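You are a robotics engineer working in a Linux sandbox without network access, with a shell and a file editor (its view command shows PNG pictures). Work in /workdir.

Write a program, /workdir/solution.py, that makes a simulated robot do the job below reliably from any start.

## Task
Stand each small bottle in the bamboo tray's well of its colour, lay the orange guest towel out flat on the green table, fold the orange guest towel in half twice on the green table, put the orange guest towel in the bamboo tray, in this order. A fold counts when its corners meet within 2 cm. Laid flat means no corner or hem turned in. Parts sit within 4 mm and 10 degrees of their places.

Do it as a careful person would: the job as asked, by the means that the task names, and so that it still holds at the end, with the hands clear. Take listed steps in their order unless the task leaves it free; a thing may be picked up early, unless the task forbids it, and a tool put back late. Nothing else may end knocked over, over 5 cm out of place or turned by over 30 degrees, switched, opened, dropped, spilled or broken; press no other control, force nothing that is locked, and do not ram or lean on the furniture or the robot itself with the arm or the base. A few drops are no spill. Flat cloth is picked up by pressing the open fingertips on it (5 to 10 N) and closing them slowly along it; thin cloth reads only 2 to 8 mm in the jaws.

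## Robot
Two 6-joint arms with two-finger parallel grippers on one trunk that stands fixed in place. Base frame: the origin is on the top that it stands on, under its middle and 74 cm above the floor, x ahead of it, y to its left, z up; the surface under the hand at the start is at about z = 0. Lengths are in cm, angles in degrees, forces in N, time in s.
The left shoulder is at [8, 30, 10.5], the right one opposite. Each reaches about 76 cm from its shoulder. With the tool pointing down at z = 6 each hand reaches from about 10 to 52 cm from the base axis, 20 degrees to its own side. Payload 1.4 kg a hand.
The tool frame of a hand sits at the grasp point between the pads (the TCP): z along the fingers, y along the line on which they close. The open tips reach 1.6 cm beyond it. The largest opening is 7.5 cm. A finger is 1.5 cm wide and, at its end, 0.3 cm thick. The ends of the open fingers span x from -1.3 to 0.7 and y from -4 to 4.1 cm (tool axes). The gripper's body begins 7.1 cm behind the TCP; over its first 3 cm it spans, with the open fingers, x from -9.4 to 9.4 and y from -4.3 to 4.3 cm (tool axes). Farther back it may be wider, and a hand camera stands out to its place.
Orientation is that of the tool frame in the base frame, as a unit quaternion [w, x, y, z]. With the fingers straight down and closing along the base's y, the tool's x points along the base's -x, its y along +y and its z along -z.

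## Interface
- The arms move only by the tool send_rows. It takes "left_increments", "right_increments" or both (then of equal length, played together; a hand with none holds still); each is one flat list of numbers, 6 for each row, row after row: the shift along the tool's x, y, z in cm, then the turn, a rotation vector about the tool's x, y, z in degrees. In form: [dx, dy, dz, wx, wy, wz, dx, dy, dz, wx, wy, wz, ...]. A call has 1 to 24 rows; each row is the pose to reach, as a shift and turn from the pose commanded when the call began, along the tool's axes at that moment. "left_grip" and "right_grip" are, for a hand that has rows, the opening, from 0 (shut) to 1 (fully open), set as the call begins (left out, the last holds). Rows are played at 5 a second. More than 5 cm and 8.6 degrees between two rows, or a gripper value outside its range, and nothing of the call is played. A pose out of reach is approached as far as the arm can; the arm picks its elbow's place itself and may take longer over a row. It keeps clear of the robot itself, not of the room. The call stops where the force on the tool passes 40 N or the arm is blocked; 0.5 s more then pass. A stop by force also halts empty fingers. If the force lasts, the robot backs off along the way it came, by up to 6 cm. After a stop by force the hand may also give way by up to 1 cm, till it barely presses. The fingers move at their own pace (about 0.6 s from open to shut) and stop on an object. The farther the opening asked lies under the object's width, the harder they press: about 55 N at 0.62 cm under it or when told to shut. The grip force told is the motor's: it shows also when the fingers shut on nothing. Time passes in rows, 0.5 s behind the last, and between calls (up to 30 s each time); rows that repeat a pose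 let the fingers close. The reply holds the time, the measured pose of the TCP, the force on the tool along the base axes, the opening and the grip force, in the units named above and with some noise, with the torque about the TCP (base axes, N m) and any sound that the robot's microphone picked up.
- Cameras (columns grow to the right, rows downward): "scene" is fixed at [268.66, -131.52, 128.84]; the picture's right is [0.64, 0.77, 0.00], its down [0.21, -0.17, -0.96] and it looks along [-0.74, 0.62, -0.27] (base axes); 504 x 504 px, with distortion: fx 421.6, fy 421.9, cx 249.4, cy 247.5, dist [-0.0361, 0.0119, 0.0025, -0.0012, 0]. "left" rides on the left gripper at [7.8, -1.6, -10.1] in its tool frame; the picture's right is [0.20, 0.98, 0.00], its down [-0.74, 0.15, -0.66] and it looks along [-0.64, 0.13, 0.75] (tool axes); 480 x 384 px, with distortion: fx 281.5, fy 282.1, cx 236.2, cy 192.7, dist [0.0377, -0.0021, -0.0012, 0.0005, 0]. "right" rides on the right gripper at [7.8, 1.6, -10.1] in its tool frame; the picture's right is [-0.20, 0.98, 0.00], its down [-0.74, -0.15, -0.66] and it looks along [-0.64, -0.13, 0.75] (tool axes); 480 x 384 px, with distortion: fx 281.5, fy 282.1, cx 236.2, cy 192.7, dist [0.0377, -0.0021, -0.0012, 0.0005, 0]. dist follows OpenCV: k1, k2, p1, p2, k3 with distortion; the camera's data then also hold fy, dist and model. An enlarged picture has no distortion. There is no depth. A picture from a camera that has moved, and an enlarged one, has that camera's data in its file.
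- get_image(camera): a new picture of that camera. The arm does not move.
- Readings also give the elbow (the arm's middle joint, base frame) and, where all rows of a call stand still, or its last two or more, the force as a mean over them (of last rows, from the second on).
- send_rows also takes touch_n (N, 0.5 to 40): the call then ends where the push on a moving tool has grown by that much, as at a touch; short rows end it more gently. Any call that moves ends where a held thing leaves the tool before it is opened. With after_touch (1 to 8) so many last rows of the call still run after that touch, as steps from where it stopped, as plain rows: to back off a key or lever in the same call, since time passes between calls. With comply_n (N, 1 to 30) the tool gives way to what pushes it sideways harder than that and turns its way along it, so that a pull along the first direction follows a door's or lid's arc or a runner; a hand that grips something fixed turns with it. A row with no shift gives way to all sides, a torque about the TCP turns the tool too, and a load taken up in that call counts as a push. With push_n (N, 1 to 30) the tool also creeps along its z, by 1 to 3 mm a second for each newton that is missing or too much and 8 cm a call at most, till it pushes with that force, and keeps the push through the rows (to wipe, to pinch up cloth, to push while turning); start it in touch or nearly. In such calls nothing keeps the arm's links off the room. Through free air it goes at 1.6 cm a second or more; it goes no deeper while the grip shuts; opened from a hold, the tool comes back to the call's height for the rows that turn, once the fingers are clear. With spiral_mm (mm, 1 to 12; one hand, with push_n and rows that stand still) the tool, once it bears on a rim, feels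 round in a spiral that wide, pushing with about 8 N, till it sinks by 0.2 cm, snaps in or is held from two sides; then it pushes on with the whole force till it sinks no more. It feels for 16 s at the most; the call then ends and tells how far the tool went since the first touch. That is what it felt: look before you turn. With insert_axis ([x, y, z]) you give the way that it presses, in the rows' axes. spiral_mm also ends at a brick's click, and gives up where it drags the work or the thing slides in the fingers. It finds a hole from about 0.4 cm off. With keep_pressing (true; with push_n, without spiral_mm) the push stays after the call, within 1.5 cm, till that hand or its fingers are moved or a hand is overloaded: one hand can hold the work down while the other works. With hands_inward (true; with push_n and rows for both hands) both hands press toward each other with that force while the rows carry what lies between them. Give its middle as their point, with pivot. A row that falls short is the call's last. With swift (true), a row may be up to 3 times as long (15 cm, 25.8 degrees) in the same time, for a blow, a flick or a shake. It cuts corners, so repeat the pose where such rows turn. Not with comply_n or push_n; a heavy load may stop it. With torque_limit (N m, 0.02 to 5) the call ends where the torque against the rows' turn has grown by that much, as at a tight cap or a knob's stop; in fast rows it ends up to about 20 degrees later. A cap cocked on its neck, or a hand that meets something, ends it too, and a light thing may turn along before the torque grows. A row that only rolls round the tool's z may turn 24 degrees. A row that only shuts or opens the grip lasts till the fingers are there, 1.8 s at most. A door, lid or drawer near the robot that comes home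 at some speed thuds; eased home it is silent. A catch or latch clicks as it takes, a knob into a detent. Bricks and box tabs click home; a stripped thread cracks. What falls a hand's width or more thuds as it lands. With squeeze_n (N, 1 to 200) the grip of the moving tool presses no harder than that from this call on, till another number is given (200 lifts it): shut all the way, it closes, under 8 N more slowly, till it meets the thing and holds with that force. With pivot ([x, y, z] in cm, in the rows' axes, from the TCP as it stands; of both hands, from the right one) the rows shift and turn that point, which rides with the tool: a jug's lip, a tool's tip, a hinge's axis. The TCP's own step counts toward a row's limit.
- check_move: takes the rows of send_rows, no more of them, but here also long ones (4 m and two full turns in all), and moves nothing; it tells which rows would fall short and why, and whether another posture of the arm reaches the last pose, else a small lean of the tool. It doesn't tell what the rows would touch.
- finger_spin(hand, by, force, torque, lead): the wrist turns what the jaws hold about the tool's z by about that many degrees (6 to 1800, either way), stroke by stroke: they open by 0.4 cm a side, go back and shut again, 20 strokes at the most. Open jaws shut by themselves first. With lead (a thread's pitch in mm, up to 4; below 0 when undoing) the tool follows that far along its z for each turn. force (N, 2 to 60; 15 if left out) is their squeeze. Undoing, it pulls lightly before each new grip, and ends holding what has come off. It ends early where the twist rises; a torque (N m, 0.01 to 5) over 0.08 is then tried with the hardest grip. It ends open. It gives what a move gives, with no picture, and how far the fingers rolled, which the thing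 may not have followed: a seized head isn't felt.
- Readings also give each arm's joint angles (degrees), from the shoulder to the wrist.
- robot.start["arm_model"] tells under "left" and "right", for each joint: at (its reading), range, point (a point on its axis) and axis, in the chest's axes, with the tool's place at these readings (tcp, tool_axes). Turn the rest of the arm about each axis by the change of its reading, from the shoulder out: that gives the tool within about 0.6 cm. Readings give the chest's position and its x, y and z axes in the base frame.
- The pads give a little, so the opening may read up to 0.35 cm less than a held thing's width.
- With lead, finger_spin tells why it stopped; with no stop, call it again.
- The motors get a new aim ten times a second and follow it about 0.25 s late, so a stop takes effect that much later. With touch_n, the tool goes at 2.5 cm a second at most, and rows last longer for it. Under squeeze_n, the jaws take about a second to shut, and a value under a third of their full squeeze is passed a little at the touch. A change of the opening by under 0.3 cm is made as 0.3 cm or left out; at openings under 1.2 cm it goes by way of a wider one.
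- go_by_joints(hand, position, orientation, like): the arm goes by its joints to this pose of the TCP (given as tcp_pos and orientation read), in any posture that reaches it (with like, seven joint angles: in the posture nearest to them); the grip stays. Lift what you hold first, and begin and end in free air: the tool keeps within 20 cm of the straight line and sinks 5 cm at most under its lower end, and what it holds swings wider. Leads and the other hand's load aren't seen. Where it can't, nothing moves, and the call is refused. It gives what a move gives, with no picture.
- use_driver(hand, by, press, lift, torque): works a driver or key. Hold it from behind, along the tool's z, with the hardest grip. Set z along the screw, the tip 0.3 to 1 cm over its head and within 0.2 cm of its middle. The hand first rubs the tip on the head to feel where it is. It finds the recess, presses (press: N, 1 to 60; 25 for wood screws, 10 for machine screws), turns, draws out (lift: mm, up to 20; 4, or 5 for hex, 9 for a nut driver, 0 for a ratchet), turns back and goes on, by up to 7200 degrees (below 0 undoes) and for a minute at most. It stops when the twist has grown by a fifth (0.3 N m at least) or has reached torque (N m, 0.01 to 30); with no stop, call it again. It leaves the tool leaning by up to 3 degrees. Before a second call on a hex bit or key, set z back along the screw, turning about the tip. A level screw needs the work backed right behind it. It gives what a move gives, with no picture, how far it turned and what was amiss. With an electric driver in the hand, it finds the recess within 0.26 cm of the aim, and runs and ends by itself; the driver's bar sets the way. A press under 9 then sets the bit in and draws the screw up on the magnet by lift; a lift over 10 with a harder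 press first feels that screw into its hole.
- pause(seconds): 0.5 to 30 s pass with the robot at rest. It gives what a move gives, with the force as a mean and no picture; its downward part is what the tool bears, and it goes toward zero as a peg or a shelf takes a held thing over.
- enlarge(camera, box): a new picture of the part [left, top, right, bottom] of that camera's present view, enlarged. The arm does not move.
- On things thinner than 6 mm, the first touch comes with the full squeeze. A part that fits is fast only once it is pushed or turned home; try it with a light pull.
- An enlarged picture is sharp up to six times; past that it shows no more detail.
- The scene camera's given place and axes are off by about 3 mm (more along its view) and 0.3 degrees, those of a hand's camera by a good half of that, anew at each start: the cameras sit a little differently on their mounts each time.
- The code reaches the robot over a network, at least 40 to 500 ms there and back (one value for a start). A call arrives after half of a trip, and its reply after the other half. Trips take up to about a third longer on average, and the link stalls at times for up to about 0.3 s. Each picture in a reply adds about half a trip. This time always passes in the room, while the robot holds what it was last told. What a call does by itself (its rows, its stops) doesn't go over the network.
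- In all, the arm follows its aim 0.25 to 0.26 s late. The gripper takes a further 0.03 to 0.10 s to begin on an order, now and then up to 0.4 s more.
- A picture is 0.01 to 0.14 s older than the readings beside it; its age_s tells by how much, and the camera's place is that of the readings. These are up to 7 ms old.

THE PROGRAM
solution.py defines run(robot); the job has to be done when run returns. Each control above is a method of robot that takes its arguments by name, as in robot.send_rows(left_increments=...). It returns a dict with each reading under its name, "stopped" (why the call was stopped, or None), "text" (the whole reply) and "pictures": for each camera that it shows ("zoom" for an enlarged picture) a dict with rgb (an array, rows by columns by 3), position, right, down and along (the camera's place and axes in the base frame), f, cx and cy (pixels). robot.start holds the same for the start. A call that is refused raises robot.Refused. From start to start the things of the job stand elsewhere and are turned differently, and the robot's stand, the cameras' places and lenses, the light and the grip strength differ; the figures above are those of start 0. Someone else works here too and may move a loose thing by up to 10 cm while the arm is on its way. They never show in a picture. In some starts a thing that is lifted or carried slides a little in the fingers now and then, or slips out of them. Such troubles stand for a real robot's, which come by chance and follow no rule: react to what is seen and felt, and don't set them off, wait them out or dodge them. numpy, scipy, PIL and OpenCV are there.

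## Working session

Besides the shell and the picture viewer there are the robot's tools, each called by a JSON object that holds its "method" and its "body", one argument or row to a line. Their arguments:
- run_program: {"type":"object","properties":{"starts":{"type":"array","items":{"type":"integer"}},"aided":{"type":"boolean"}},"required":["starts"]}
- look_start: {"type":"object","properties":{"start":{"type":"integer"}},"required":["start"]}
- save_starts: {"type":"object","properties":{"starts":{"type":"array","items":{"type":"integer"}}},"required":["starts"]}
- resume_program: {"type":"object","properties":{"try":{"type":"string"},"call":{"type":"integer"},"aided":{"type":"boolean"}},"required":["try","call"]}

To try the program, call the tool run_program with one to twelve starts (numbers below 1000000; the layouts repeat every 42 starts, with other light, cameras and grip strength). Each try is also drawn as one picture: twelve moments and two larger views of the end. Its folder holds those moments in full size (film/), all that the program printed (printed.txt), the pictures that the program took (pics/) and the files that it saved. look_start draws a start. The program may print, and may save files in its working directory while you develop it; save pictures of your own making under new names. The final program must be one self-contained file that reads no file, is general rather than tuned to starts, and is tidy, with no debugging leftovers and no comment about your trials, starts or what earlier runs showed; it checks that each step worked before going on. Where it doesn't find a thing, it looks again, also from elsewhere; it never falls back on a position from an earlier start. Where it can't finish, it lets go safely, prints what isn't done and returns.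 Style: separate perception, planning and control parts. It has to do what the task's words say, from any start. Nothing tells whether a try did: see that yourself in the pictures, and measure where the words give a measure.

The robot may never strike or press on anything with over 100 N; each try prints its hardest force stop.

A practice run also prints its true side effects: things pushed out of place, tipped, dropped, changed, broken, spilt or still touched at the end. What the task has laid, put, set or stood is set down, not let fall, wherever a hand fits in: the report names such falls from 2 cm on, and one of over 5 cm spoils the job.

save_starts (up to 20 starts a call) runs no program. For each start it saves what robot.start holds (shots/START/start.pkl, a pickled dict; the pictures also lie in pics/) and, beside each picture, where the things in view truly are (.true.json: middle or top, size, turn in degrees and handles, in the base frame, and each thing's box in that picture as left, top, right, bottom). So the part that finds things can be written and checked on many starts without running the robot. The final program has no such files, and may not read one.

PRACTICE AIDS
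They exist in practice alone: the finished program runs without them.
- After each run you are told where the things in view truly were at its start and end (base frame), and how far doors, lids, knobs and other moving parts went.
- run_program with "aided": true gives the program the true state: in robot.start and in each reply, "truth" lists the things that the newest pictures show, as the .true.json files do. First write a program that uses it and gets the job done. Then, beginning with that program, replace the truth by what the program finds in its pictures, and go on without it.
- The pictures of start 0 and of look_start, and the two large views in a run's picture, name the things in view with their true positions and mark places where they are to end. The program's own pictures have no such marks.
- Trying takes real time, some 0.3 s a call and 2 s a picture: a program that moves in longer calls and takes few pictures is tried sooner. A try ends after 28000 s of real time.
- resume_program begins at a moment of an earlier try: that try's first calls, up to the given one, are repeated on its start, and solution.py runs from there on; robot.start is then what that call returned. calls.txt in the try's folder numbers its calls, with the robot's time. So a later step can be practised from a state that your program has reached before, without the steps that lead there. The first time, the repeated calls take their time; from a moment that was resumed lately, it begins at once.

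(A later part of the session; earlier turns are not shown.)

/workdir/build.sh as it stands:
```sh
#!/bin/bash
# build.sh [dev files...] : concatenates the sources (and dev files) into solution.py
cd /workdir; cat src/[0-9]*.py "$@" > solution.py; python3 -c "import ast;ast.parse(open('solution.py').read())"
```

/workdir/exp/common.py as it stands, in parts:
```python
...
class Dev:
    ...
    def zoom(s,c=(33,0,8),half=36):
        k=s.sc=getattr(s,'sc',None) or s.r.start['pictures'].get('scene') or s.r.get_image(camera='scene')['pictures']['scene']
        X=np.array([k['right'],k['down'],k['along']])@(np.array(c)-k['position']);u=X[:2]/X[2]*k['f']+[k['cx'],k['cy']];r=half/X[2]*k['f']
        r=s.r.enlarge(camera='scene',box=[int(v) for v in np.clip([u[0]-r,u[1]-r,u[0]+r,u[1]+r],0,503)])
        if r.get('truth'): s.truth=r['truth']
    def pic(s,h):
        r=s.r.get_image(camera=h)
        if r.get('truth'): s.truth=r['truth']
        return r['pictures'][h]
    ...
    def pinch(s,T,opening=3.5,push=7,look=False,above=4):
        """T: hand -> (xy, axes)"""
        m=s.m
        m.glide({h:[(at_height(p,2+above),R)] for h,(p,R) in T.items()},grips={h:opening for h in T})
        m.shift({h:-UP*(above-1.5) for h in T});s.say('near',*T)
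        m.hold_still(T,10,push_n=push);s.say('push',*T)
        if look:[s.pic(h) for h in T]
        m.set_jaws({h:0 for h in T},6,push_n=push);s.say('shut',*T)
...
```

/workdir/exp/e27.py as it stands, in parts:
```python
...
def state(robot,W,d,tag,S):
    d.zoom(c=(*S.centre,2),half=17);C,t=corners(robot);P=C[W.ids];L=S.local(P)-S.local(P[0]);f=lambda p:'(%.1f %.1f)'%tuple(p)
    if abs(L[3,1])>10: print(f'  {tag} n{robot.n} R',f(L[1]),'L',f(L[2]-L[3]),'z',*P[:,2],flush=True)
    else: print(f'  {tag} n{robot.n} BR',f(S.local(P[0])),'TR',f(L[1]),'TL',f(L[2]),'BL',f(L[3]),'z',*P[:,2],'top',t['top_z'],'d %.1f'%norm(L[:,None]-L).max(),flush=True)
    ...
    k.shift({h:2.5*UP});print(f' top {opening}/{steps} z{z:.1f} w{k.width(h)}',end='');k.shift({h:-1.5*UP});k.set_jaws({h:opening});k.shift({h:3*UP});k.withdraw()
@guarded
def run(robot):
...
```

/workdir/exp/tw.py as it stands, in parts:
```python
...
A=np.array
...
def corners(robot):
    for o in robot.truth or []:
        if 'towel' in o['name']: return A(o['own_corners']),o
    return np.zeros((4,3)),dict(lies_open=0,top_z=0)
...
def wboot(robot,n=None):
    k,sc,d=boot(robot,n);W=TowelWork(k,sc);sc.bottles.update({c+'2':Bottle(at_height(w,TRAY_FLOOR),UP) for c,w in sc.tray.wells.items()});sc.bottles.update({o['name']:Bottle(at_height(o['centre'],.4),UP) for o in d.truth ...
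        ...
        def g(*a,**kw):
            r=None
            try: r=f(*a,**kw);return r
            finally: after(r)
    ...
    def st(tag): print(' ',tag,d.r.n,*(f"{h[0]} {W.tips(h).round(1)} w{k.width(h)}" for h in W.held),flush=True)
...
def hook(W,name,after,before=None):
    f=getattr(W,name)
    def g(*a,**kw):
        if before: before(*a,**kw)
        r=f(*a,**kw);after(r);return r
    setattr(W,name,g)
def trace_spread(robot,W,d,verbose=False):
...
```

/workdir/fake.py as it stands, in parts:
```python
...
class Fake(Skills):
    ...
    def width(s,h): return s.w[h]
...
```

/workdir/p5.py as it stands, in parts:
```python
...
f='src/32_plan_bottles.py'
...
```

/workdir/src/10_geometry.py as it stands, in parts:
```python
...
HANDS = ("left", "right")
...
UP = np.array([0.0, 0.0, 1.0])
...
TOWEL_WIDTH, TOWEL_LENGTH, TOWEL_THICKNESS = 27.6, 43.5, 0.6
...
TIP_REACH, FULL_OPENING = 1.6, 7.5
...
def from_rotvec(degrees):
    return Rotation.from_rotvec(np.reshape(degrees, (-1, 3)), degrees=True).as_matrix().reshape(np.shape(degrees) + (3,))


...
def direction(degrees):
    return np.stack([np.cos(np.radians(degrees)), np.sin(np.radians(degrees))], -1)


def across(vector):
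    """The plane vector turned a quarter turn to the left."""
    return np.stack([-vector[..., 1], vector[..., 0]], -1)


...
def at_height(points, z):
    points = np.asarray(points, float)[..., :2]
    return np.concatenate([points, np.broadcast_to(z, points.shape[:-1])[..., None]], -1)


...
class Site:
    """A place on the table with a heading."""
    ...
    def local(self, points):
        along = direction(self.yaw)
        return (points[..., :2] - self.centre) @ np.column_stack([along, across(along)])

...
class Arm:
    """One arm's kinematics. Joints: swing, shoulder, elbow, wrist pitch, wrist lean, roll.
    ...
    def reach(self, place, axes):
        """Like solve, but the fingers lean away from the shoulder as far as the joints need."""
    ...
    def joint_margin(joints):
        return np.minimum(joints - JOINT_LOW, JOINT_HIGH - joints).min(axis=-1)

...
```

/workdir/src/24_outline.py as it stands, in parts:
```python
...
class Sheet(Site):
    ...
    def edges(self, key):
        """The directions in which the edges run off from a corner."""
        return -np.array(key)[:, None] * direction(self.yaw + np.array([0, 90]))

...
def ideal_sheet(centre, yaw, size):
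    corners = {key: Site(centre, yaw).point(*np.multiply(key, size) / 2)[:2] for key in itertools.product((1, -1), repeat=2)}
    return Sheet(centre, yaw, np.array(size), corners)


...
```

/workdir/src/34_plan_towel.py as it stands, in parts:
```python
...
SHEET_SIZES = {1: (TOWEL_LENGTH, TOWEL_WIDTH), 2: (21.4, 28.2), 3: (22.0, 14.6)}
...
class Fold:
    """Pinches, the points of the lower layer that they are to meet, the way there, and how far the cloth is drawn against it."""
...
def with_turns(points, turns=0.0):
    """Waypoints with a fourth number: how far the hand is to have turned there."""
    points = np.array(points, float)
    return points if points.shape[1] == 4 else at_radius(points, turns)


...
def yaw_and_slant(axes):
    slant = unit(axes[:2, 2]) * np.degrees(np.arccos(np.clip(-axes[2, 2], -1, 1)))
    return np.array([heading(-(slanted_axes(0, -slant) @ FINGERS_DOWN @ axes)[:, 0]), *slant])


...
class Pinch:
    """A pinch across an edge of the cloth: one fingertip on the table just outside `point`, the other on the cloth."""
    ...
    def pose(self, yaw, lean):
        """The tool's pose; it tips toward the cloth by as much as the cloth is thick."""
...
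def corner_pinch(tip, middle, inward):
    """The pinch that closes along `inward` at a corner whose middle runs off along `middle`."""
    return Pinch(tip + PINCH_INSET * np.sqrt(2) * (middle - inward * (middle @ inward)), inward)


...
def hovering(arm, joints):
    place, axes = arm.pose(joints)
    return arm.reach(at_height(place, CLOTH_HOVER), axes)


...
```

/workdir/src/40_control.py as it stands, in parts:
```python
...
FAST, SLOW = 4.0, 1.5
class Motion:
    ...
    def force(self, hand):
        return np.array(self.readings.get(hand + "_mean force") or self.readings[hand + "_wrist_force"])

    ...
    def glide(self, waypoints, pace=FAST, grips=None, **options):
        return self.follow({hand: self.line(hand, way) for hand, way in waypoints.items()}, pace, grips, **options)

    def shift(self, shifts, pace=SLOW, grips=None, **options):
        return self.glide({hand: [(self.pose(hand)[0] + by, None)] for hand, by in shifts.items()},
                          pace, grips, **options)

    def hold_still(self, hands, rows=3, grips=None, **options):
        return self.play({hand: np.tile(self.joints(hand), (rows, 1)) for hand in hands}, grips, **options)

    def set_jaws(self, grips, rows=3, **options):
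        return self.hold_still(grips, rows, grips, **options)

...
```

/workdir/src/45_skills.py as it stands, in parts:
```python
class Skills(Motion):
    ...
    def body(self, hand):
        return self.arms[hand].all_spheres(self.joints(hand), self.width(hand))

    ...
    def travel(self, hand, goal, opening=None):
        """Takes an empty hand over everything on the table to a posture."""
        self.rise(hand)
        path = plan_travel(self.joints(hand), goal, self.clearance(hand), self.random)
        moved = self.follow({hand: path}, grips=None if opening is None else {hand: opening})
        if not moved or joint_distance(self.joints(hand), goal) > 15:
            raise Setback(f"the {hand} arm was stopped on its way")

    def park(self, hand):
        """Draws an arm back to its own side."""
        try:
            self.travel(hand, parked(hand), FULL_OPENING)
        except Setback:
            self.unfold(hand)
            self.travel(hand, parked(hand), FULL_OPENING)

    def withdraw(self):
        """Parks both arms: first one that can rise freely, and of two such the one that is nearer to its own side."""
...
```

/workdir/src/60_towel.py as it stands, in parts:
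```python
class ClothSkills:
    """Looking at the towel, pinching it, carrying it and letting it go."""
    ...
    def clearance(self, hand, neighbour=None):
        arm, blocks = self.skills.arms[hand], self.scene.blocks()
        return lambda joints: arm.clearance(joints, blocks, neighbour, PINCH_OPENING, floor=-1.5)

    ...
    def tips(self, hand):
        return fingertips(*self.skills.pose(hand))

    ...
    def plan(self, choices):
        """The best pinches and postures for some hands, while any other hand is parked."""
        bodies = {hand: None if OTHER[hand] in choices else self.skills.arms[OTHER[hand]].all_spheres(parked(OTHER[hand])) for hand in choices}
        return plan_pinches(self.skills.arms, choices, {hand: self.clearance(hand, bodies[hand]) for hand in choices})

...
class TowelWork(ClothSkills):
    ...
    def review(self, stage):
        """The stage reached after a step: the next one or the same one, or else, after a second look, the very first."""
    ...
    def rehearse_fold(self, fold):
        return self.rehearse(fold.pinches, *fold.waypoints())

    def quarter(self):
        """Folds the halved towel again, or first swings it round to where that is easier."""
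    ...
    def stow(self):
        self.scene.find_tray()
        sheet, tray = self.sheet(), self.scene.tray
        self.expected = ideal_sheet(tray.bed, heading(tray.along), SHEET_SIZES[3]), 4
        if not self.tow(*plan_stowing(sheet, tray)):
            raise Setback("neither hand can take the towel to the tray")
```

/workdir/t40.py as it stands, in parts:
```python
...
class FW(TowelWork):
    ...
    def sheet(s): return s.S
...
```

```bash
cd /workdir; python - <<'E'
s=open('exp/e27.py').read()
open('exp/pk.py','w').write(s[:s.index('@guarded')]+'''
def resume_at(robot,size,layers):
    k,sc,d,W=wboot(robot);W.site=Site(A([34.5,0.]),0);d.zoom();C,t=corners(robot);c=A(t['centre'][:2])
    W.expected=ideal_sheet(c,27,SHEET_SIZES[size]),layers;trace_spread(robot,W,d);W.review(size)
    S=W.sheet();C=corners(robot)[0];L=S.local(C)
    W.ids=list(np.argsort(C[:,2])) if layers==4 else [0,1,2,3]
    return k,sc,d,W,S
''')
E
cat > exp/e28.py <<'E'
@guarded
def run(robot):
    k,sc,d,W,S=resume_at(robot,2,2);state(robot,W,d,'half',S)
    lg=W.let_go
    def let_go(away):
        S=W.expected[0];state(robot,W,d,'down',S);pinch=W.held['left']
        k.set_jaws({'right':4.1},3);p=k.pose('right')[0]+at_height(1.5*away,1);k.glide({'right':[(p,None),(p+1.5*UP,None)]},2.5);k.park('right')
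        state(robot,W,d,'right gone',S);tip=W.tips('left');R=k.pose('left')[1];print(tip,R[:,2])
        for a in (30,55):
            Q=from_rotvec(at_height(across(away)*a,0))@R;q=k.arms['left'].reach(tip-TIP_REACH*Q[:,2],Q);print(a,Q[:,2],q,Arm.joint_margin(q),W.clearance('left')(q))
            k.glide({'left':[(tip-TIP_REACH*Q[:,2],Q)]});state(robot,W,d,f'tilt {a}',S);print(W.tips('left'),k.width('left'))
        d.pic('left');k.set_jaws({'left':1.8},3);state(robot,W,d,'open',S);k.shift({'left':at_height(3.5*away,0.7)});state(robot,W,d,'back',S);k.shift({'left':5*UP});W.held={};k.withdraw()
    W.let_go=let_go
    W.quarter();W.review(2);state(robot,W,d,'packet',W.sheet())
E
./build.sh exp/common.py exp/tw.py exp/pk.py exp/e28.py
```

```text
(no output)
```

{"method": "resume_program", "body": {
  "try": "055_start51",
  "call": 281,
  "aided": true
}}

```text
start 51: the program ran to its end; ended at 691 s after 64 calls; force stops 0; side effects: none; picture: runs/056_start51/film.png
truly, at the start (base frame, cm): bamboo tray middle [31.1, 35.1, 1.3], turned 87.0 degrees; small hand cream bottle middle [34.0, -29.3, 4.3], turned 82.0 degrees; small bath foam bottle middle [42.3, -36.8, 4.3], turned 82.0 degrees; small shower gel bottle middle [40.1, -30.2, 4.3], turned 82.0 degrees; small pillow mist bottle middle [36.1, -35.9, 4.3], turned 82.0 degrees; orange guest towel middle [40.5, -7.4, 2.0], its own corners [[37.7, -16.3, 0.3], [45.3, -4.3, 0.3], [49.2, 0.9, 2.8], [32.4, -15.0, 0.3]], 27% lying open; green table top [28.0, -5.0, 0.0], turned 90.0 degrees; bamboo tray top [33.8, 35.0, 0.6], turned 87.0 degrees; small grey tray middle [36.6, -32.8, 0.7], turned 82.0 degrees; sugar lumps carton middle [25.4, 33.9, -25.0], turned 90.0 degrees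; butter shortbread carton middle [17.8, 33.9, -25.0], turned 90.0 degrees
truly, at the end (base frame, cm): bamboo tray middle [31.1, 35.1, 1.3], turned 87.0 degrees; small hand cream bottle middle [34.0, -29.3, 4.3], turned 82.0 degrees; small bath foam bottle middle [42.3, -36.8, 4.3], turned 82.0 degrees; small shower gel bottle middle [40.1, -30.2, 4.3], turned 82.0 degrees; small sun lotion bottle middle [30.0, -35.0, 4.3], turned 82.0 degrees; small pillow mist bottle middle [36.1, -35.9, 4.3], turned 82.0 degrees; orange guest towel middle [36.0, -8.4, 1.1], its own corners [[47.7, -10.0, 0.3], [48.0, -10.8, 0.8], [48.7, -10.8, 1.4], [47.4, -8.9, 2.0]], 28% lying open; green table top [28.0, -5.0, 0.0], turned 90.0 degrees; bamboo tray top [33.8, 35.0, 0.6], turned 87.0 degrees; small grey tray middle [36.6, -32.8, 0.7], turned 82.0 degrees; sugar lumps carton middle [25.4, 33.9, -25.0], turned 90.0 degrees; butter shortbread carton middle [17.8, 33.9, -25.0], turned 90.0 degrees
 n11 t605 S2>2 0.52 sz [21.3 28.2] rag 0.4 at [31. -2.] 28 off (-0.0 -0.9) (0.2 -1.3) d 1.3
  half n13 R (-0.0 -0.9) L (0.2 -1.3) z 0.3 1.0 1.2 0.9
  fold 0 w 0.46 0.61   down n36 BR (10.6 -6.9) TR (-0.2 -0.9) TL (0.4 3.2) BL (-0.0 3.2) z 0.3 1.2 4.7 4.0 top 4.7 d 4.1
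  right gone n41 BR (10.6 -6.9) TR (-0.2 -0.9) TL (0.4 3.2) BL (-0.0 3.1) z 0.3 1.2 4.6 4.0 top 4.6 d 4.1
[43.65 -7.68  2.83] [-0.02 -0.33 -0.94]
30 [-0.26  0.11 -0.96] [-38.64  58.04  37.69  69.53  -8.27  63.57] 2.6928645087879843 2.790596552215285
  tilt 30 n43 BR (10.7 -7.7) TR (-0.2 -0.8) TL (0.1 3.2) BL (-0.2 3.2) z 0.3 1.3 4.9 4.2 top 4.9 d 4.0
[44.15 -8.23  2.8 ] 0.43
55 [-0.44  0.45 -0.77] [-40.78  57.54  38.32  68.51  -1.51  69.01] 3.3190994392039883 2.8155324212178305
  tilt 55 n45 BR (11.0 -8.1) TR (-0.3 -0.8) TL (-0.2 3.2) BL (-0.5 3.1) z 0.3 1.4 4.9 4.2 top 4.9 d 3.9
[44.59 -8.64  2.53] 0.43
  open n48 BR (10.9 -8.1) TR (-0.2 -0.8) TL (0.4 2.0) BL (-0.4 2.2) z 0.3 1.2 4.6 3.5 top 4.6 d 3.1
  back n50 BR (10.8 -8.1) TR (-0.1 -0.8) TL (0.5 -1.2) BL (0.3 1.1) z 0.3 0.8 1.4 2.0 top 3.0 d 2.3
 n62 t690 S2>3 0.28 sz [22.8 14.6] rag 0.5 at [36. -8.] 23 off (-0.0 -0.9) (0.6 -1.1) (0.2 1.1) d 2.3
  packet n64 BR (10.1 -6.6) TR (-0.0 -0.9) TL (0.6 -1.1) BL (0.2 1.1) z 0.3 0.8 1.4 2.0 top 3.0 d 2.3
```

```bash
cd /workdir; grep -n "JOINT_LOW" src/10_geometry.py | head -3; grep -n "TRAY_TOP" src/*.py | head -3; cat >> exp/pk.py <<'E'
def comb(W,point,inward,layers,floor,by,push=7,lift=True):
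    k=W.skills;P=Pinch(point,inward,layers,floor)
    grips=min((W.plan({h:[(P,0)]}) for h in HANDS),key=lambda p:p[1])[0];(h,(pinch,q)),=grips.items();p,R=k.arms[h].pose(q)
    k.travel(h,hovering(k.arms[h],q),P.opening);k.glide({h:[(p+4*UP,R),(p+2.2*UP,R)]},2.0);k.glide({h:[(p+1.2*UP,R)]},SLOW)
    o=dict(push_n=push,insert_axis=(-UP@R).tolist());k.hold_still([h],12,**o);a=W.tips(h);w=P.opening
    print('  comb',h,'z %.1f'%a[2],'miss',(k.pose(h)[0]-p).round(1),k.force(h).round(),end=' ')
    n=int(np.ceil(by/1.2))
    for i in range(n):
        w-=by/n;k.shift({h:at_height(-inward*by/n/2,0)},grips={h:w})
    print('moved',(W.tips(h)-a).round(1),k.width(h),k.force(h).round())
    return h
def off(W,h):
    W.skills.shift({h:3*UP});W.skills.withdraw()
E
cat > exp/e29.py <<'E'
@guarded
def run(robot):
    k,sc,d,W,S=resume_at(robot,2,2)
    W.quarter();W.review(2);S=W.sheet();st=lambda tag:state(robot,W,d,tag,S);st('packet');back,inward=S.edges((1,-1))
    TL=lambda:corners(robot)[0][W.ids][2,:2]
    h=comb(W,TL()+3*back+1.5*inward,inward,2,.5,1.2);st('combed');d.pic(h);off(W,h);st('off')
    h=comb(W,TL()+3*back,inward,4,0,2.0);st('fence');d.pic(h);off(W,h);st('off')
    W.review(3)
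    hook(W,'shut',lambda r:st('shut'),lambda:st('pressed'));hook(W,'take',lambda r:st('lifted'))
    def carry(ways,pace=3.0,checked=True):
        (h,way),=ways.items();way=with_turns(way);t=0
        for part in (way[:5],way[5:-2],way[-2:-1],way[-1:]):
            if len(part): ClothSkills.carry(W,{h:part-[0,0,0,t]},pace);t=part[-1,3];P=corners(robot)[0];d.zoom(c=W.tips(h),half=20);P=corners(robot)[0][W.ids];F=Site(P[0,:2],yaw_and_slant(k.pose(h)[1])[0]);print('   tow',W.tips(h).round(),(P[1:]-P[0]).round(1).tolist())
    W.carry=carry
    W.stow();W.review(3);S=W.sheet();st('tray');back,inward=S.edges((1,-1))
    h=comb(W,TL()+3*back+1.5*inward,inward,2,1.1,1.5);st('combed');d.pic(h);off(W,h);st('off')
E
./build.sh exp/common.py exp/tw.py exp/pk.py exp/e29.py
```

```text
45:JOINT_LOW = np.array([-148.0, -88.0, 35.0, -88.0, -88.0, -118.0])
305:        return np.minimum(joints - JOINT_LOW, JOINT_HIGH - joints).min(axis=-1)
src/10_geometry.py:30:TRAY_LENGTH, TRAY_WIDTH, TRAY_TOP, TRAY_FLOOR = 33.6, 21.0, 2.6, 0.6
src/20_perception.py:169:    for centre in view.patches(colour, TRAY_TOP) if near is None else [near]:
src/20_perception.py:170:        grid = plane_grid(centre, reach + RING_RADIUS, 0.1, TRAY_TOP)
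```

{"method": "resume_program", "body": {
  "try": "055_start51",
  "call": 281,
  "aided": true
}}

```text
start 51: the program ran to its end; ended at 826 s after 141 calls; force stops 0; side effects: none; picture: runs/057_start51/film.png
truly, at the start (base frame, cm): bamboo tray middle [31.1, 35.1, 1.3], turned 87.0 degrees; small hand cream bottle middle [34.0, -29.3, 4.3], turned 82.0 degrees; small bath foam bottle middle [42.3, -36.8, 4.3], turned 82.0 degrees; small shower gel bottle middle [40.1, -30.2, 4.3], turned 82.0 degrees; small pillow mist bottle middle [36.1, -35.9, 4.3], turned 82.0 degrees; orange guest towel middle [40.5, -7.4, 2.0], its own corners [[37.7, -16.3, 0.3], [45.3, -4.3, 0.3], [49.2, 0.9, 2.8], [32.4, -15.0, 0.3]], 27% lying open; green table top [28.0, -5.0, 0.0], turned 90.0 degrees; bamboo tray top [33.8, 35.0, 0.6], turned 87.0 degrees; small grey tray middle [36.6, -32.8, 0.7], turned 82.0 degrees; sugar lumps carton middle [25.4, 33.9, -25.0], turned 90.0 degrees; butter shortbread carton middle [17.8, 33.9, -25.0], turned 90.0 degrees
truly, at the end (base frame, cm): bamboo tray middle [31.1, 35.1, 1.3], turned 87.0 degrees; small hand cream bottle middle [34.0, -29.3, 4.3], turned 82.0 degrees; small bath foam bottle middle [42.3, -36.8, 4.3], turned 82.0 degrees; small shower gel bottle middle [40.1, -30.2, 4.3], turned 82.0 degrees; small sun lotion bottle middle [30.0, -35.0, 4.3], turned 82.0 degrees; small pillow mist bottle middle [36.1, -35.9, 4.3], turned 82.0 degrees; orange guest towel middle [34.3, 35.6, 1.9], its own corners [[43.9, 28.8, 0.9], [43.5, 28.2, 1.3], [44.2, 28.0, 1.9], [44.8, 29.6, 2.7]], 26% lying open; green table top [28.0, -5.0, 0.0], turned 90.0 degrees; small grey tray middle [36.6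, -32.8, 0.7], turned 82.0 degrees; sugar lumps carton middle [25.4, 33.9, -25.0], turned 90.0 degrees; butter shortbread carton middle [17.8, 33.9, -25.0], turned 90.0 degrees
 n14 t608 S2>2 0.52 sz [21.3 28.3] rag 0.4 at [31. -2.] 28 off (-0.0 -0.9) (0.2 -1.3) d 1.3
  fold 0 w 0.43 0.61  n52 t677 S2>3 0.28 sz [22.9 14.6] rag 0.5 at [35. -7.] 28 off (-0.0 -0.9) (0.8 -1.0) (0.6 0.9) d 1.9
  packet n54 BR (9.9 -6.6) TR (-0.0 -0.9) TL (0.8 -1.0) BL (0.6 0.9) z 0.3 0.8 1.3 2.0 top 3.8 d 1.9
  comb right z 0.8 miss [-0.1 -0.  -0. ] [2. 1. 5.] moved [ 0.  -0.2 -0.1] 2.96 [2. 1. 7.]
  combed n60 BR (9.9 -6.1) TR (-0.1 -0.5) TL (0.7 -1.2) BL (0.7 0.3) z 0.2 0.2 0.9 2.8 top 3.8 d 1.5
STOPPED 62 stopped in row 4 (right hand): the held thing left the tool; the commanded pose is now the
  off n66 BR (9.8 -6.8) TR (-0.1 -1.0) TL (0.7 -1.3) BL (1.1 0.6) z 0.3 0.8 1.3 2.2 top 3.8 d 2.0
  comb right z 0.4 miss [-0.2  0.1 -0.3] [4. 1. 5.] moved [-0.  -0.1  0.1] 2.93 [3. 2. 5.]
  fence n73 BR (10.0 -6.9) TR (-0.3 -0.6) TL (0.3 -0.9) BL (0.5 0.4) z 0.2 1.0 1.5 2.7 top 3.8 d 1.3
  off n79 BR (9.9 -7.5) TR (-0.4 -0.9) TL (0.4 -1.2) BL (0.9 0.6) z 0.3 0.8 1.4 2.1 top 3.8 d 1.9
 n90 t739 S3>3 0.28 sz [22.7 14.4] rag 0.7 at [35. -8.] 24 off (-0.3 -1.0) (0.4 -1.2) (0.8 0.6) d 1.9
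  pressed n108 BR (9.9 -7.5) TR (-0.4 -0.9) TL (0.3 -1.2) BL (0.9 0.6) z 0.3 0.8 1.4 2.1 top 3.8 d 1.9
w 0.84   shut n113 BR (9.8 -7.9) TR (-0.3 -1.0) TL (0.4 -1.1) BL (0.7 0.7) z 0.3 0.8 1.4 2.1 top 4.1 d 2.0
  lifted n115 BR (9.4 -7.6) TR (-0.3 -0.8) TL (0.4 -1.0) BL (0.7 0.7) z 0.3 0.8 1.4 2.1 top 5.2 d 1.9
   tow [31.  8.  6.] [[0.0, -1.0, 0.5], [0.7, -0.9, 1.0], [0.6, 0.8, 1.8]]
   tow [33. 25.  6.] [[-0.3, -0.9, 0.5], [0.3, -1.0, 1.0], [0.9, 0.6, 1.8]]
   tow [34. 38.  6.] [[-0.5, -0.6, 0.4], [0.3, -0.8, 1.0], [0.9, 0.8, 1.8]]
   tow [34. 39.  3.] [[-0.5, -0.6, 0.4], [0.3, -0.8, 1.0], [0.9, 0.8, 1.8]]
 n139 t825 S3>4 0.26 sz [22.5 14.7] rag 1.2 at [34. 36.] -2 off (-0.4 -0.6) (0.3 -0.8) (0.9 0.8) d 1.9
  tray n141 BR (10.0 -6.7) TR (-0.4 -0.6) TL (0.3 -0.8) BL (0.9 0.8) z 0.9 1.3 1.9 2.7 top 4.3 d 1.9
FAILED 141 AttributeError("'NoneType' object has no attribute 'items'") ['run:2699', 'comb:2673']
```

```bash
cd /workdir; cat >> exp/pk.py <<'E'
TW=dict(t=45)
def plan_second_fold(sheet):
    along=direction(sheet.yaw);way=-across(along);t=TW['t'];tip=sheet.corners[1,1]
    inward=direction(sheet.yaw-90-t)
    left=corner_pinch(tip+0.5*way,direction(sheet.yaw-135),inward);left=Pinch(left.point-0.5*inward,inward,2)
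    off=left.point-tip
    pinches={'left':left,'right':Pinch(sheet.corners[-1,1]+2.2*along,way,2)}
    goals={'left':sheet.corners[1,-1]+off-2*way*(off@way)-1.0*way,'right':sheet.corners[-1,-1]+2.0*along-1.0*way}
    return Fold(pinches,goals,way,TOWEL_WIDTH)
def watch_fold(robot,W,d):
    k=W.skills;lg=W.let_go;S0=W.sheet()
    def tell(tag):
        d.zoom(c=W.tips('left'),half=9);P=corners(robot)[0][W.ids];t=W.tips('left');o=S0.local(P[0] if tag=='down' else S0.corners[1,1]);f=lambda p:'(%.1f %.1f %.1f)'%(*(S0.local(p)-o),p[2]);print('  ',tag,f(t),'T',f(P[2]),'B',f(P[3]),'BR',f(P[0]))
    def let_go(away):
        if len(W.held)==2: tell('down');d.pic('left')
        lg(away)
    W.let_go=let_go;hook(W,'shut',lambda r:len(W.held)==2 and tell('shut'),lambda:len(W.held)==2 and tell('pressed'))
E
cat > exp/e30.py <<'E'
@guarded
def run(robot):
    k,sc,d,W,S=resume_at(robot,2,2);watch_fold(robot,W,d)
    for t in (30,45,60,75):
        TW['t']=t;g=W.rehearse_fold(plan_second_fold(S));print(t,g and {h:q.round() for h,(p,q) in g.items()})
    TW['t']=45
    W.quarter();W.review(2);S=W.sheet();st=lambda tag:state(robot,W,d,tag,S);st('packet')
E
./build.sh exp/common.py exp/tw.py exp/pk.py exp/e30.py
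```

```text
(no output)
```

{"method": "resume_program", "body": {
  "try": "055_start51",
  "call": 281,
  "aided": true
}}

```text
start 51: the program ran to its end; ended at 691 s after 61 calls; force stops 0; side effects: none; picture: runs/058_start51/film.png
truly, at the start (base frame, cm): bamboo tray middle [31.1, 35.1, 1.3], turned 87.0 degrees; small hand cream bottle middle [34.0, -29.3, 4.3], turned 82.0 degrees; small bath foam bottle middle [42.3, -36.8, 4.3], turned 82.0 degrees; small shower gel bottle middle [40.1, -30.2, 4.3], turned 82.0 degrees; small pillow mist bottle middle [36.1, -35.9, 4.3], turned 82.0 degrees; orange guest towel middle [40.5, -7.4, 2.0], its own corners [[37.7, -16.3, 0.3], [45.3, -4.3, 0.3], [49.2, 0.9, 2.8], [32.4, -15.0, 0.3]], 27% lying open; green table top [28.0, -5.0, 0.0], turned 90.0 degrees; bamboo tray top [33.8, 35.0, 0.6], turned 87.0 degrees; small grey tray middle [36.6, -32.8, 0.7], turned 82.0 degrees; sugar lumps carton middle [25.4, 33.9, -25.0], turned 90.0 degrees; butter shortbread carton middle [17.8, 33.9, -25.0], turned 90.0 degrees
truly, at the end (base frame, cm): bamboo tray middle [31.1, 35.1, 1.3], turned 87.0 degrees; small hand cream bottle middle [34.0, -29.3, 4.3], turned 82.0 degrees; small bath foam bottle middle [42.3, -36.8, 4.3], turned 82.0 degrees; small shower gel bottle middle [40.1, -30.2, 4.3], turned 82.0 degrees; small sun lotion bottle middle [30.0, -35.0, 4.3], turned 82.0 degrees; small pillow mist bottle middle [36.1, -35.9, 4.3], turned 82.0 degrees; orange guest towel middle [34.7, -7.3, 1.2], its own corners [[46.5, -8.2, 0.3], [46.9, -9.0, 0.9], [47.5, -7.3, 1.9], [45.7, -7.4, 2.2]], 28% lying open; green table top [28.0, -5.0, 0.0], turned 90.0 degrees; bamboo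 tray top [33.8, 35.0, 0.6], turned 87.0 degrees; small grey tray middle [36.6, -32.8, 0.7], turned 82.0 degrees; sugar lumps carton middle [25.4, 33.9, -25.0], turned 90.0 degrees; butter shortbread carton middle [17.8, 33.9, -25.0], turned 90.0 degrees
 n14 t609 S2>2 0.52 sz [21.3 28.3] rag 0.4 at [31. -2.] 28 off (-0.0 -0.9) (0.2 -1.3) d 1.3
30 {'left': array([-22.,  21., 106.,  53., -10.,  19.]), 'right': array([ 73.,  31.,  89.,  61., -10., -46.])}
45 {'left': array([-24.,  20., 106.,  52.,  -9.,   6.]), 'right': array([ 73.,  31.,  89.,  61., -10., -46.])}
60 {'left': array([-26.,  22., 102.,  55.,  -9.,  -7.]), 'right': array([ 71.,  34.,  84.,  65.,  -8., -45.])}
75 {'left': array([-27.,  21., 104.,  53., -10., -20.]), 'right': array([ 70.,  37.,  80.,  69.,  -5., -45.])}
  fold 0    pressed (-0.8 -1.0 0.2) T (0.1 -1.5 0.9) B (-0.1 -0.3 0.6) BR (0.4 -27.7 0.3)
w 0.35 0.61    shut (-2.1 -2.0 0.4) T (-1.3 -2.6 1.6) B (-2.0 -1.9 1.2) BR (0.2 -27.4 0.3)
   down (-1.3 1.9 2.7) T (-0.4 2.8 3.6) B (-1.4 2.0 3.2) BR (0.0 0.0 0.3)
 n59 t690 S2>3 0.28 sz [22.7 14.4] rag 1.2 at [35. -7.] 29 off (-0.0 -0.9) (1.3 0.3) (-0.3 1.1) d 2.0
  packet n61 BR (9.9 -6.7) TR (-0.0 -0.9) TL (1.3 0.3) BL (-0.3 1.1) z 0.3 0.9 1.9 2.2 top 4.1 d 2.0
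```

```bash
cd /workdir; python - <<'E'
s=open('exp/pk.py').read()
s=s.replace("def plan_second_fold(sheet):","def diagonal_fold(sheet):")
s+='''
def regrip(robot,W,d,alpha=50,gap=1.5,advance=0.0,verbose=True):
    k=W.skills;S0=W.sheet();pinch=W.held['left'];u=pinch.inward
    def tell(tag):
        if not verbose: return
        d.zoom(c=W.tips('left'),half=9);P=corners(robot)[0][W.ids];t=W.tips('left');o=S0.local(S0.corners[1,1]);f=lambda p:'(%.1f %.1f)'%((S0.local(p)-o)[1],p[2]);print('  ',tag,f(t),'T',f(P[2]),'B',f(P[3]),'w',k.width('left'),'z',k.pose('left')[1][:,2],k.force('left').round())
    tip=at_height(W.tips('left'),0.7);R=k.pose('left')[1];now=np.degrees(np.arcsin(R[:2,2]@u))
    for a in range(alpha,10,-5):
        Q=from_rotvec(at_height(-across(u)*(a-now),0))@R;q=k.arms['left'].reach(tip-TIP_REACH*Q[:,2],Q)
        if W.clearance('left',k.body('right'))(q)>0.3: break
    print(' regrip',a,end=' ')
    k.glide({'left':[((tip+0.4*UP)-TIP_REACH*R[:,2],R),(tip-TIP_REACH*Q[:,2],Q)]});tell('tilted')
    n=Q[:,1]*np.sign(Q[2,1]);p=tip-TIP_REACH*Q[:,2]
    k.glide({'left':[(p+n*(gap-.45)/2,Q)]},grips={'left':gap});k.hold_still(['left'],3);tell('loose')
    if advance: k.shift({'left':at_height(u*advance,0)});tell('advanced')
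    k.shift({'left':-n*(gap-.45)/2},grips={'left':0});k.set_jaws({'left':0},3);tell('regripped')
    k.glide({'left':[((tip+0.8*UP)-TIP_REACH*R[:,2],R)]});tell('upright')
'''
open('exp/pk.py','w').write(s)
E
cat > exp/e31.py <<'E'
@guarded
def run(robot):
    k,sc,d,W,S=resume_at(robot,2,2);watch_fold(robot,W,d)
    hook(W,'shut',lambda r:len(W.held)==2 and regrip(robot,W,d,55,1.6,0.8))
    W.quarter();W.review(2);S=W.sheet();st=lambda tag:state(robot,W,d,tag,S);st('packet')
E
./build.sh exp/common.py exp/tw.py exp/pk.py exp/e31.py
```

```text
(no output)
```

{"method": "resume_program", "body": {
  "try": "055_start51",
  "call": 281,
  "aided": true
}}

```text
start 51: the program ran to its end; ended at 693 s after 70 calls; force stops 0; side effects: none; picture: runs/059_start51/film.png
truly, at the start (base frame, cm): bamboo tray middle [31.1, 35.1, 1.3], turned 87.0 degrees; small hand cream bottle middle [34.0, -29.3, 4.3], turned 82.0 degrees; small bath foam bottle middle [42.3, -36.8, 4.3], turned 82.0 degrees; small shower gel bottle middle [40.1, -30.2, 4.3], turned 82.0 degrees; small pillow mist bottle middle [36.1, -35.9, 4.3], turned 82.0 degrees; orange guest towel middle [40.5, -7.4, 2.0], its own corners [[37.7, -16.3, 0.3], [45.3, -4.3, 0.3], [49.2, 0.9, 2.8], [32.4, -15.0, 0.3]], 27% lying open; green table top [28.0, -5.0, 0.0], turned 90.0 degrees; bamboo tray top [33.8, 35.0, 0.6], turned 87.0 degrees; small grey tray middle [36.6, -32.8, 0.7], turned 82.0 degrees; sugar lumps carton middle [25.4, 33.9, -25.0], turned 90.0 degrees; butter shortbread carton middle [17.8, 33.9, -25.0], turned 90.0 degrees
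truly, at the end (base frame, cm): bamboo tray middle [31.1, 35.1, 1.3], turned 87.0 degrees; small hand cream bottle middle [34.0, -29.3, 4.3], turned 82.0 degrees; small bath foam bottle middle [42.3, -36.8, 4.3], turned 82.0 degrees; small shower gel bottle middle [40.1, -30.2, 4.3], turned 82.0 degrees; small sun lotion bottle middle [30.0, -35.0, 4.3], turned 82.0 degrees; small pillow mist bottle middle [36.1, -35.9, 4.3], turned 82.0 degrees; orange guest towel middle [35.1, -7.9, 1.1], its own corners [[46.8, -8.7, 0.3], [47.2, -9.6, 0.8], [48.0, -9.3, 1.3], [46.7, -7.8, 2.1]], 28% lying open; green table top [28.0, -5.0, 0.0], turned 90.0 degrees; bamboo tray top [33.8, 35.0, 0.6], turned 87.0 degrees; small grey tray middle [36.6, -32.8, 0.7], turned 82.0 degrees; sugar lumps carton middle [25.4, 33.9, -25.0], turned 90.0 degrees; butter shortbread carton middle [17.8, 33.9, -25.0], turned 90.0 degrees
 n14 t608 S2>2 0.52 sz [21.4 28.2] rag 0.4 at [31. -2.] 28 off (-0.0 -0.9) (0.2 -1.3) d 1.3
  fold 0    pressed (-2.7 -1.5 0.4) T (-0.1 -1.4 1.1) B (-0.3 -0.2 0.9) BR (0.3 -27.7 0.3)
w 0.43 0.58    shut (-3.2 -2.7 0.5) T (-0.7 -2.4 2.3) B (-1.2 -2.3 1.8) BR (0.2 -27.4 0.3)
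 regrip 45    tilted (-2.9 0.5) T (-1.7 1.9) B (-2.0 1.3) w 0.41 z [ 0.13 -0.72 -0.69] [1. 1. 2.]
   loose (-3.2 0.9) T (-2.0 1.9) B (-2.2 1.2) w 1.62 z [ 0.13 -0.72 -0.68] [ 1.  0. -0.]
   advanced (-3.9 1.0) T (-2.8 1.8) B (-2.9 1.2) w 1.62 z [ 0.13 -0.72 -0.69] [ 0.  0. -1.]
   regripped (-3.8 0.8) T (-2.9 1.8) B (-3.1 1.3) w 0.38 z [ 0.13 -0.72 -0.68] [1. 1. 3.]
   upright (-2.8 1.3) T (-2.6 2.5) B (-2.5 2.0) w 0.38 z [-0.14 -0.23 -0.96] [-2.  1.  1.]
   down (-2.2 3.1 2.8) T (0.6 3.5 4.2) B (-0.0 3.5 3.7) BR (0.0 0.0 0.3)
 n68 t692 S2>3 0.28 sz [22.6 14.7] rag 0.5 at [35. -8.] 27 off (-0.1 -1.0) (0.8 -1.1) (0.3 0.8) d 2.0
  packet n70 BR (10.2 -6.3) TR (-0.1 -1.0) TL (0.8 -1.1) BL (0.3 0.8) z 0.3 0.8 1.3 2.1 top 3.5 d 2.0
```

```bash
cd /workdir; head -3 runs/057_start51/calls.txt; sed -n '50,56p' runs/057_start51/calls.txt; tail -1 runs/057_start51/calls.txt; cat >> exp/pk.py <<'E'
def nip(robot,W,d,point,inward,opening=3.8,dz=0.3,push=5,pull=1.5,floor=1.3):
    """edge pinch of the top layer: the outer finger dz above the inner one"""
    k=W.skills;S=W.sheet()
    class Nip(Pinch):
        opening=property(lambda s:opening)
    P=Nip(point,inward,(0.2-dz)/0.4,floor+dz)
    grips=min((W.plan({h:[(P,0)]}) for h in HANDS),key=lambda p:p[1])[0];(h,(pinch,q)),=grips.items();p,R=k.arms[h].pose(q)
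    def tell(tag):
        d.zoom(c=W.tips(h),half=9);C=corners(robot)[0][W.ids];o=S.local(C[0]);f=lambda p:'(%.1f %.1f %.1f)'%(*(S.local(p)-o),p[2]);print('  ',tag,f(W.tips(h)),'TR',f(C[1]),'TL',f(C[2]),'BL',f(C[3]),'w',k.width(h),'BR',S.local(C[0]).round(1))
    k.travel(h,hovering(k.arms[h],q),opening);k.glide({h:[(p+4*UP,R),(p+2.0*UP,R)]},2.0);k.glide({h:[(p+1.0*UP,R)]},SLOW)
    k.hold_still([h],12,push_n=push,insert_axis=(-UP@R).tolist());tell('pressed')
    ws=np.linspace(opening,0.5,4)
    for a,b in zip(ws,ws[1:]): k.shift({h:at_height(inward*(a-b)/2,0)},grips={h:b if b>ws[-1] else 0})
    k.set_jaws({h:0},4);tell('shut');k.shift({h:2.0*UP});tell('lifted');k.shift({h:at_height(-inward*pull,0)});tell('pulled')
    k.shift({h:(2.7-W.tips(h)[2])*UP});W.held={h:P};W.let_go(-inward);state(robot,W,d,'nipped',S)
E
cat > exp/e32.py <<'E'
@guarded
def run(robot):
    k,sc,d,W,S=resume_at(robot,3,4);state(robot,W,d,'packet',S);back,inward=S.edges((1,-1))
    BL=lambda:corners(robot)[0][W.ids][3,:2]
    nip(robot,W,d,BL()+1.8*back,inward)
E
./build.sh exp/common.py exp/tw.py exp/pk.py exp/e32.py
```

```text
1 1.4 s pause
2 6.0 s send_rows
3 7.0 s send_rows
50 90.9 s send_rows
51 91.9 s send_rows
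52 92.2 s get_image
53 96.9 s send_rows
54 102.2 s send_rows
55 104.8 s send_rows
56 105.1 s get_image
422 825.4 s enlarge
```

{"method": "resume_program", "body": {
  "try": "057_start51",
  "call": 335,
  "aided": true
}}

```text
start 51: the program ran to its end; ended at 727 s after 34 calls; force stops 0; side effects: none; picture: runs/060_start51/film.png
truly, at the start (base frame, cm): bamboo tray middle [31.1, 35.1, 1.3], turned 87.0 degrees; small hand cream bottle middle [34.0, -29.3, 4.3], turned 82.0 degrees; small bath foam bottle middle [42.3, -36.8, 4.3], turned 82.0 degrees; small shower gel bottle middle [40.1, -30.2, 4.3], turned 82.0 degrees; small pillow mist bottle middle [36.1, -35.9, 4.3], turned 82.0 degrees; orange guest towel middle [40.5, -7.4, 2.0], its own corners [[37.7, -16.3, 0.3], [45.3, -4.3, 0.3], [49.2, 0.9, 2.8], [32.4, -15.0, 0.3]], 27% lying open; green table top [28.0, -5.0, 0.0], turned 90.0 degrees; bamboo tray top [33.8, 35.0, 0.6], turned 87.0 degrees; small grey tray middle [36.6, -32.8, 0.7], turned 82.0 degrees; sugar lumps carton middle [25.4, 33.9, -25.0], turned 90.0 degrees; butter shortbread carton middle [17.8, 33.9, -25.0], turned 90.0 degrees
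truly, at the end (base frame, cm): bamboo tray middle [31.1, 35.1, 1.3], turned 87.0 degrees; small hand cream bottle middle [34.0, -29.3, 4.3], turned 82.0 degrees; small bath foam bottle middle [42.3, -36.8, 4.3], turned 82.0 degrees; small shower gel bottle middle [40.1, -30.2, 4.3], turned 82.0 degrees; small sun lotion bottle middle [30.0, -35.0, 4.3], turned 82.0 degrees; small pillow mist bottle middle [36.1, -35.9, 4.3], turned 82.0 degrees; orange guest towel middle [35.0, -7.5, 1.1], its own corners [[46.0, -7.5, 0.3], [46.8, -9.0, 0.3], [47.5, -8.8, 0.8], [47.2, -7.1, 2.4]], 28% lying open; green table top [28.0, -5.0, 0.0], turned 90.0 degrees; bamboo tray top [33.8, 35.0, 0.6], turned 87.0 degrees; small grey tray middle [36.6, -32.8, 0.7], turned 82.0 degrees; sugar lumps carton middle [25.4, 33.9, -25.0], turned 90.0 degrees; butter shortbread carton middle [17.8, 33.9, -25.0], turned 90.0 degrees
 n11 t694 S3>3 0.28 sz [22.6 14.6] rag 0.4 at [35. -7.] 28 off (-0.0 -0.9) (0.8 -1.0) (0.6 0.9) d 1.9
  packet n13 BR (10.1 -6.6) TR (-0.0 -0.9) TL (0.8 -1.0) BL (0.6 0.9) z 0.3 0.8 1.3 2.0 top 3.8 d 1.9
   pressed (-1.6 2.0 1.1) TR (-0.1 -0.8 0.5) TL (0.8 -1.0 1.1) BL (0.8 1.1 2.4) w 3.8 BR [10.2 -6.5]
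   shut (-1.7 1.8 1.4) TR (-0.3 -0.2 0.4) TL (0.6 0.3 0.9) BL (0.5 1.6 3.4) w 0.72 BR [10.2 -5.3]
   lifted (-1.4 1.7 3.1) TR (0.0 0.7 1.6) TL (0.9 0.6 2.3) BL (0.7 1.8 5.0) w 0.61 BR [10.  -4.9]
   pulled (-1.3 0.9 2.9) TR (0.2 0.2 1.2) TL (0.9 0.1 2.0) BL (0.7 1.2 4.8) w 0.64 BR [ 9.9 -5.3]
  nipped n34 BR (10.1 -5.4) TR (0.0 -1.7) TL (0.7 -1.8) BL (1.2 -0.2) z 0.3 0.3 0.8 2.4 top 3.8 d 2.0
```

```bash
cd /workdir; cat >> exp/pk.py <<'E'
def variant():
    import glob
    return max(int(os.path.basename(p)[:3]) for p in glob.glob('/workdir/runs/[0-9][0-9][0-9]_*'))
E
cat > exp/e32.py <<'E'
@guarded
def run(robot):
    k,sc,d,W=wboot(robot);W.site=Site(A([34.5,0.]),0);d.zoom();C,t=corners(robot);W.ids=list(np.argsort(C[:,2]))
    S=ideal_sheet(A([35,-7.3]),28,SHEET_SIZES[3]);W.sheet=lambda:S;state(robot,W,d,'packet',S);back,inward=S.edges((1,-1))
    BL=lambda:corners(robot)[0][W.ids][3,:2];v=variant()%2;print('variant',v)
    if v: nip(robot,W,d,BL()+1.8*back,inward,3.8,0.6,3.5,2.0)
    else: nip(robot,W,d,BL()+1.8*back,inward,3.8,1.1,6,2.0,1.0)
E
./build.sh exp/common.py exp/tw.py exp/pk.py exp/e32.py
```

```text
(no output)
```

{"method": "resume_program", "body": {
  "try": "057_start51",
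  "call": 335,
  "aided": true
}}

```text
start 51: the program ran to its end; ended at 713 s after 25 calls; force stops 0; side effects: none; picture: runs/061_start51/film.png
truly, at the start (base frame, cm): bamboo tray middle [31.1, 35.1, 1.3], turned 87.0 degrees; small hand cream bottle middle [34.0, -29.3, 4.3], turned 82.0 degrees; small bath foam bottle middle [42.3, -36.8, 4.3], turned 82.0 degrees; small shower gel bottle middle [40.1, -30.2, 4.3], turned 82.0 degrees; small pillow mist bottle middle [36.1, -35.9, 4.3], turned 82.0 degrees; orange guest towel middle [40.5, -7.4, 2.0], its own corners [[37.7, -16.3, 0.3], [45.3, -4.3, 0.3], [49.2, 0.9, 2.8], [32.4, -15.0, 0.3]], 27% lying open; green table top [28.0, -5.0, 0.0], turned 90.0 degrees; bamboo tray top [33.8, 35.0, 0.6], turned 87.0 degrees; small grey tray middle [36.6, -32.8, 0.7], turned 82.0 degrees; sugar lumps carton middle [25.4, 33.9, -25.0], turned 90.0 degrees; butter shortbread carton middle [17.8, 33.9, -25.0], turned 90.0 degrees
truly, at the end (base frame, cm): bamboo tray middle [31.1, 35.1, 1.3], turned 87.0 degrees; small hand cream bottle middle [34.0, -29.3, 4.3], turned 82.0 degrees; small bath foam bottle middle [42.3, -36.8, 4.3], turned 82.0 degrees; small shower gel bottle middle [40.1, -30.2, 4.3], turned 82.0 degrees; small sun lotion bottle middle [30.0, -35.0, 4.3], turned 82.0 degrees; small pillow mist bottle middle [36.1, -35.9, 4.3], turned 82.0 degrees; orange guest towel middle [35.7, -8.2, 1.1], its own corners [[47.1, -10.2, 0.3], [47.4, -11.1, 0.8], [48.3, -10.9, 1.3], [47.6, -9.3, 2.0]], 28% lying open; green table top [28.0, -5.0, 0.0], turned 90.0 degrees; bamboo tray top [33.8, 35.0, 0.6], turned 87.0 degrees; small grey tray middle [36.6, -32.8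, 0.7], turned 82.0 degrees; sugar lumps carton middle [25.4, 33.9, -25.0], turned 90.0 degrees; butter shortbread carton middle [17.8, 33.9, -25.0], turned 90.0 degrees
  packet n4 BR (9.7 -6.5) TR (-0.0 -0.9) TL (0.8 -1.0) BL (0.6 0.9) z 0.3 0.8 1.3 2.0 top 3.8 d 1.9
variant 1
   pressed (-1.6 2.1 1.3) TR (-0.0 -0.9 0.8) TL (0.8 -1.0 1.5) BL (0.9 1.2 2.6) w 3.8 BR [ 9.7 -6.4]
   shut (-1.1 4.4 1.4) TR (-0.1 -0.8 0.8) TL (0.8 -1.1 1.4) BL (0.3 4.6 4.1) w 0.55 BR [ 9.3 -7.3]
   lifted (-1.1 4.5 3.3) TR (-0.1 -1.0 0.8) TL (0.7 -1.2 1.3) BL (0.2 4.8 5.9) w 0.55 BR [ 9.3 -7.3]
   pulled (-1.2 3.4 3.2) TR (-0.2 -0.9 0.8) TL (0.7 -1.2 1.3) BL (0.1 3.9 5.8) w 0.55 BR [ 9.3 -8.2]
  nipped n25 BR (9.3 -8.2) TR (-0.2 -0.9) TL (0.7 -1.2) BL (0.9 0.6) z 0.3 0.8 1.3 2.0 top 3.8 d 1.8
```

{"method": "resume_program", "body": {
  "try": "057_start51",
  "call": 335,
  "aided": true
}}

```text
start 51: the program ran to its end; ended at 714 s after 25 calls; force stops 0; side effects: none; picture: runs/062_start51/film.png
truly, at the start (base frame, cm): bamboo tray middle [31.1, 35.1, 1.3], turned 87.0 degrees; small hand cream bottle middle [34.0, -29.3, 4.3], turned 82.0 degrees; small bath foam bottle middle [42.3, -36.8, 4.3], turned 82.0 degrees; small shower gel bottle middle [40.1, -30.2, 4.3], turned 82.0 degrees; small pillow mist bottle middle [36.1, -35.9, 4.3], turned 82.0 degrees; orange guest towel middle [40.5, -7.4, 2.0], its own corners [[37.7, -16.3, 0.3], [45.3, -4.3, 0.3], [49.2, 0.9, 2.8], [32.4, -15.0, 0.3]], 27% lying open; green table top [28.0, -5.0, 0.0], turned 90.0 degrees; bamboo tray top [33.8, 35.0, 0.6], turned 87.0 degrees; small grey tray middle [36.6, -32.8, 0.7], turned 82.0 degrees; sugar lumps carton middle [25.4, 33.9, -25.0], turned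 90.0 degrees; butter shortbread carton middle [17.8, 33.9, -25.0], turned 90.0 degrees
truly, at the end (base frame, cm): bamboo tray middle [31.1, 35.1, 1.3], turned 87.0 degrees; small hand cream bottle middle [34.0, -29.3, 4.3], turned 82.0 degrees; small bath foam bottle middle [42.3, -36.8, 4.3], turned 82.0 degrees; small shower gel bottle middle [40.1, -30.2, 4.3], turned 82.0 degrees; small sun lotion bottle middle [30.0, -35.0, 4.3], turned 82.0 degrees; small pillow mist bottle middle [36.1, -35.9, 4.3], turned 82.0 degrees; orange guest towel middle [35.5, -8.1, 1.1], its own corners [[46.9, -9.9, 0.3], [47.2, -10.8, 0.8], [48.1, -10.6, 1.3], [47.6, -8.8, 2.4]], 28% lying open; green table top [28.0, -5.0, 0.0], turned 90.0 degrees; bamboo tray top [33.8, 35.0, 0.6], turned 87.0 degrees; small grey tray middle [36.6, -32.8, 0.7], turned 82.0 degrees; sugar lumps carton middle [25.4, 33.9, -25.0], turned 90.0 degrees; butter shortbread carton middle [17.8, 33.9, -25.0], turned 90.0 degrees
  packet n4 BR (9.7 -6.5) TR (-0.0 -0.9) TL (0.8 -1.0) BL (0.6 0.9) z 0.3 0.8 1.3 2.0 top 3.8 d 1.9
variant 0
   pressed (-1.6 2.0 1.5) TR (-0.0 -0.9 0.9) TL (0.8 -1.0 1.6) BL (0.9 1.2 2.5) w 3.77 BR [ 9.7 -6.4]
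   shut (-1.6 3.4 1.3) TR (-0.0 -0.9 0.9) TL (0.9 -0.9 1.7) BL (-1.6 3.6 3.1) w 0.26 BR [ 9.6 -6.6]
   lifted (-1.5 3.8 3.2) TR (-0.2 -0.9 0.8) TL (0.8 -1.1 1.4) BL (-1.6 4.1 4.9) w 0.26 BR [ 9.7 -6.7]
   pulled (-1.2 3.0 3.1) TR (-0.2 -0.9 0.8) TL (0.7 -1.2 1.4) BL (-1.3 3.5 4.8) w 0.26 BR [ 9.3 -7.9]
  nipped n25 BR (9.3 -7.9) TR (-0.2 -0.9) TL (0.7 -1.2) BL (1.1 0.6) z 0.3 0.8 1.3 2.4 top 3.9 d 2.0
```

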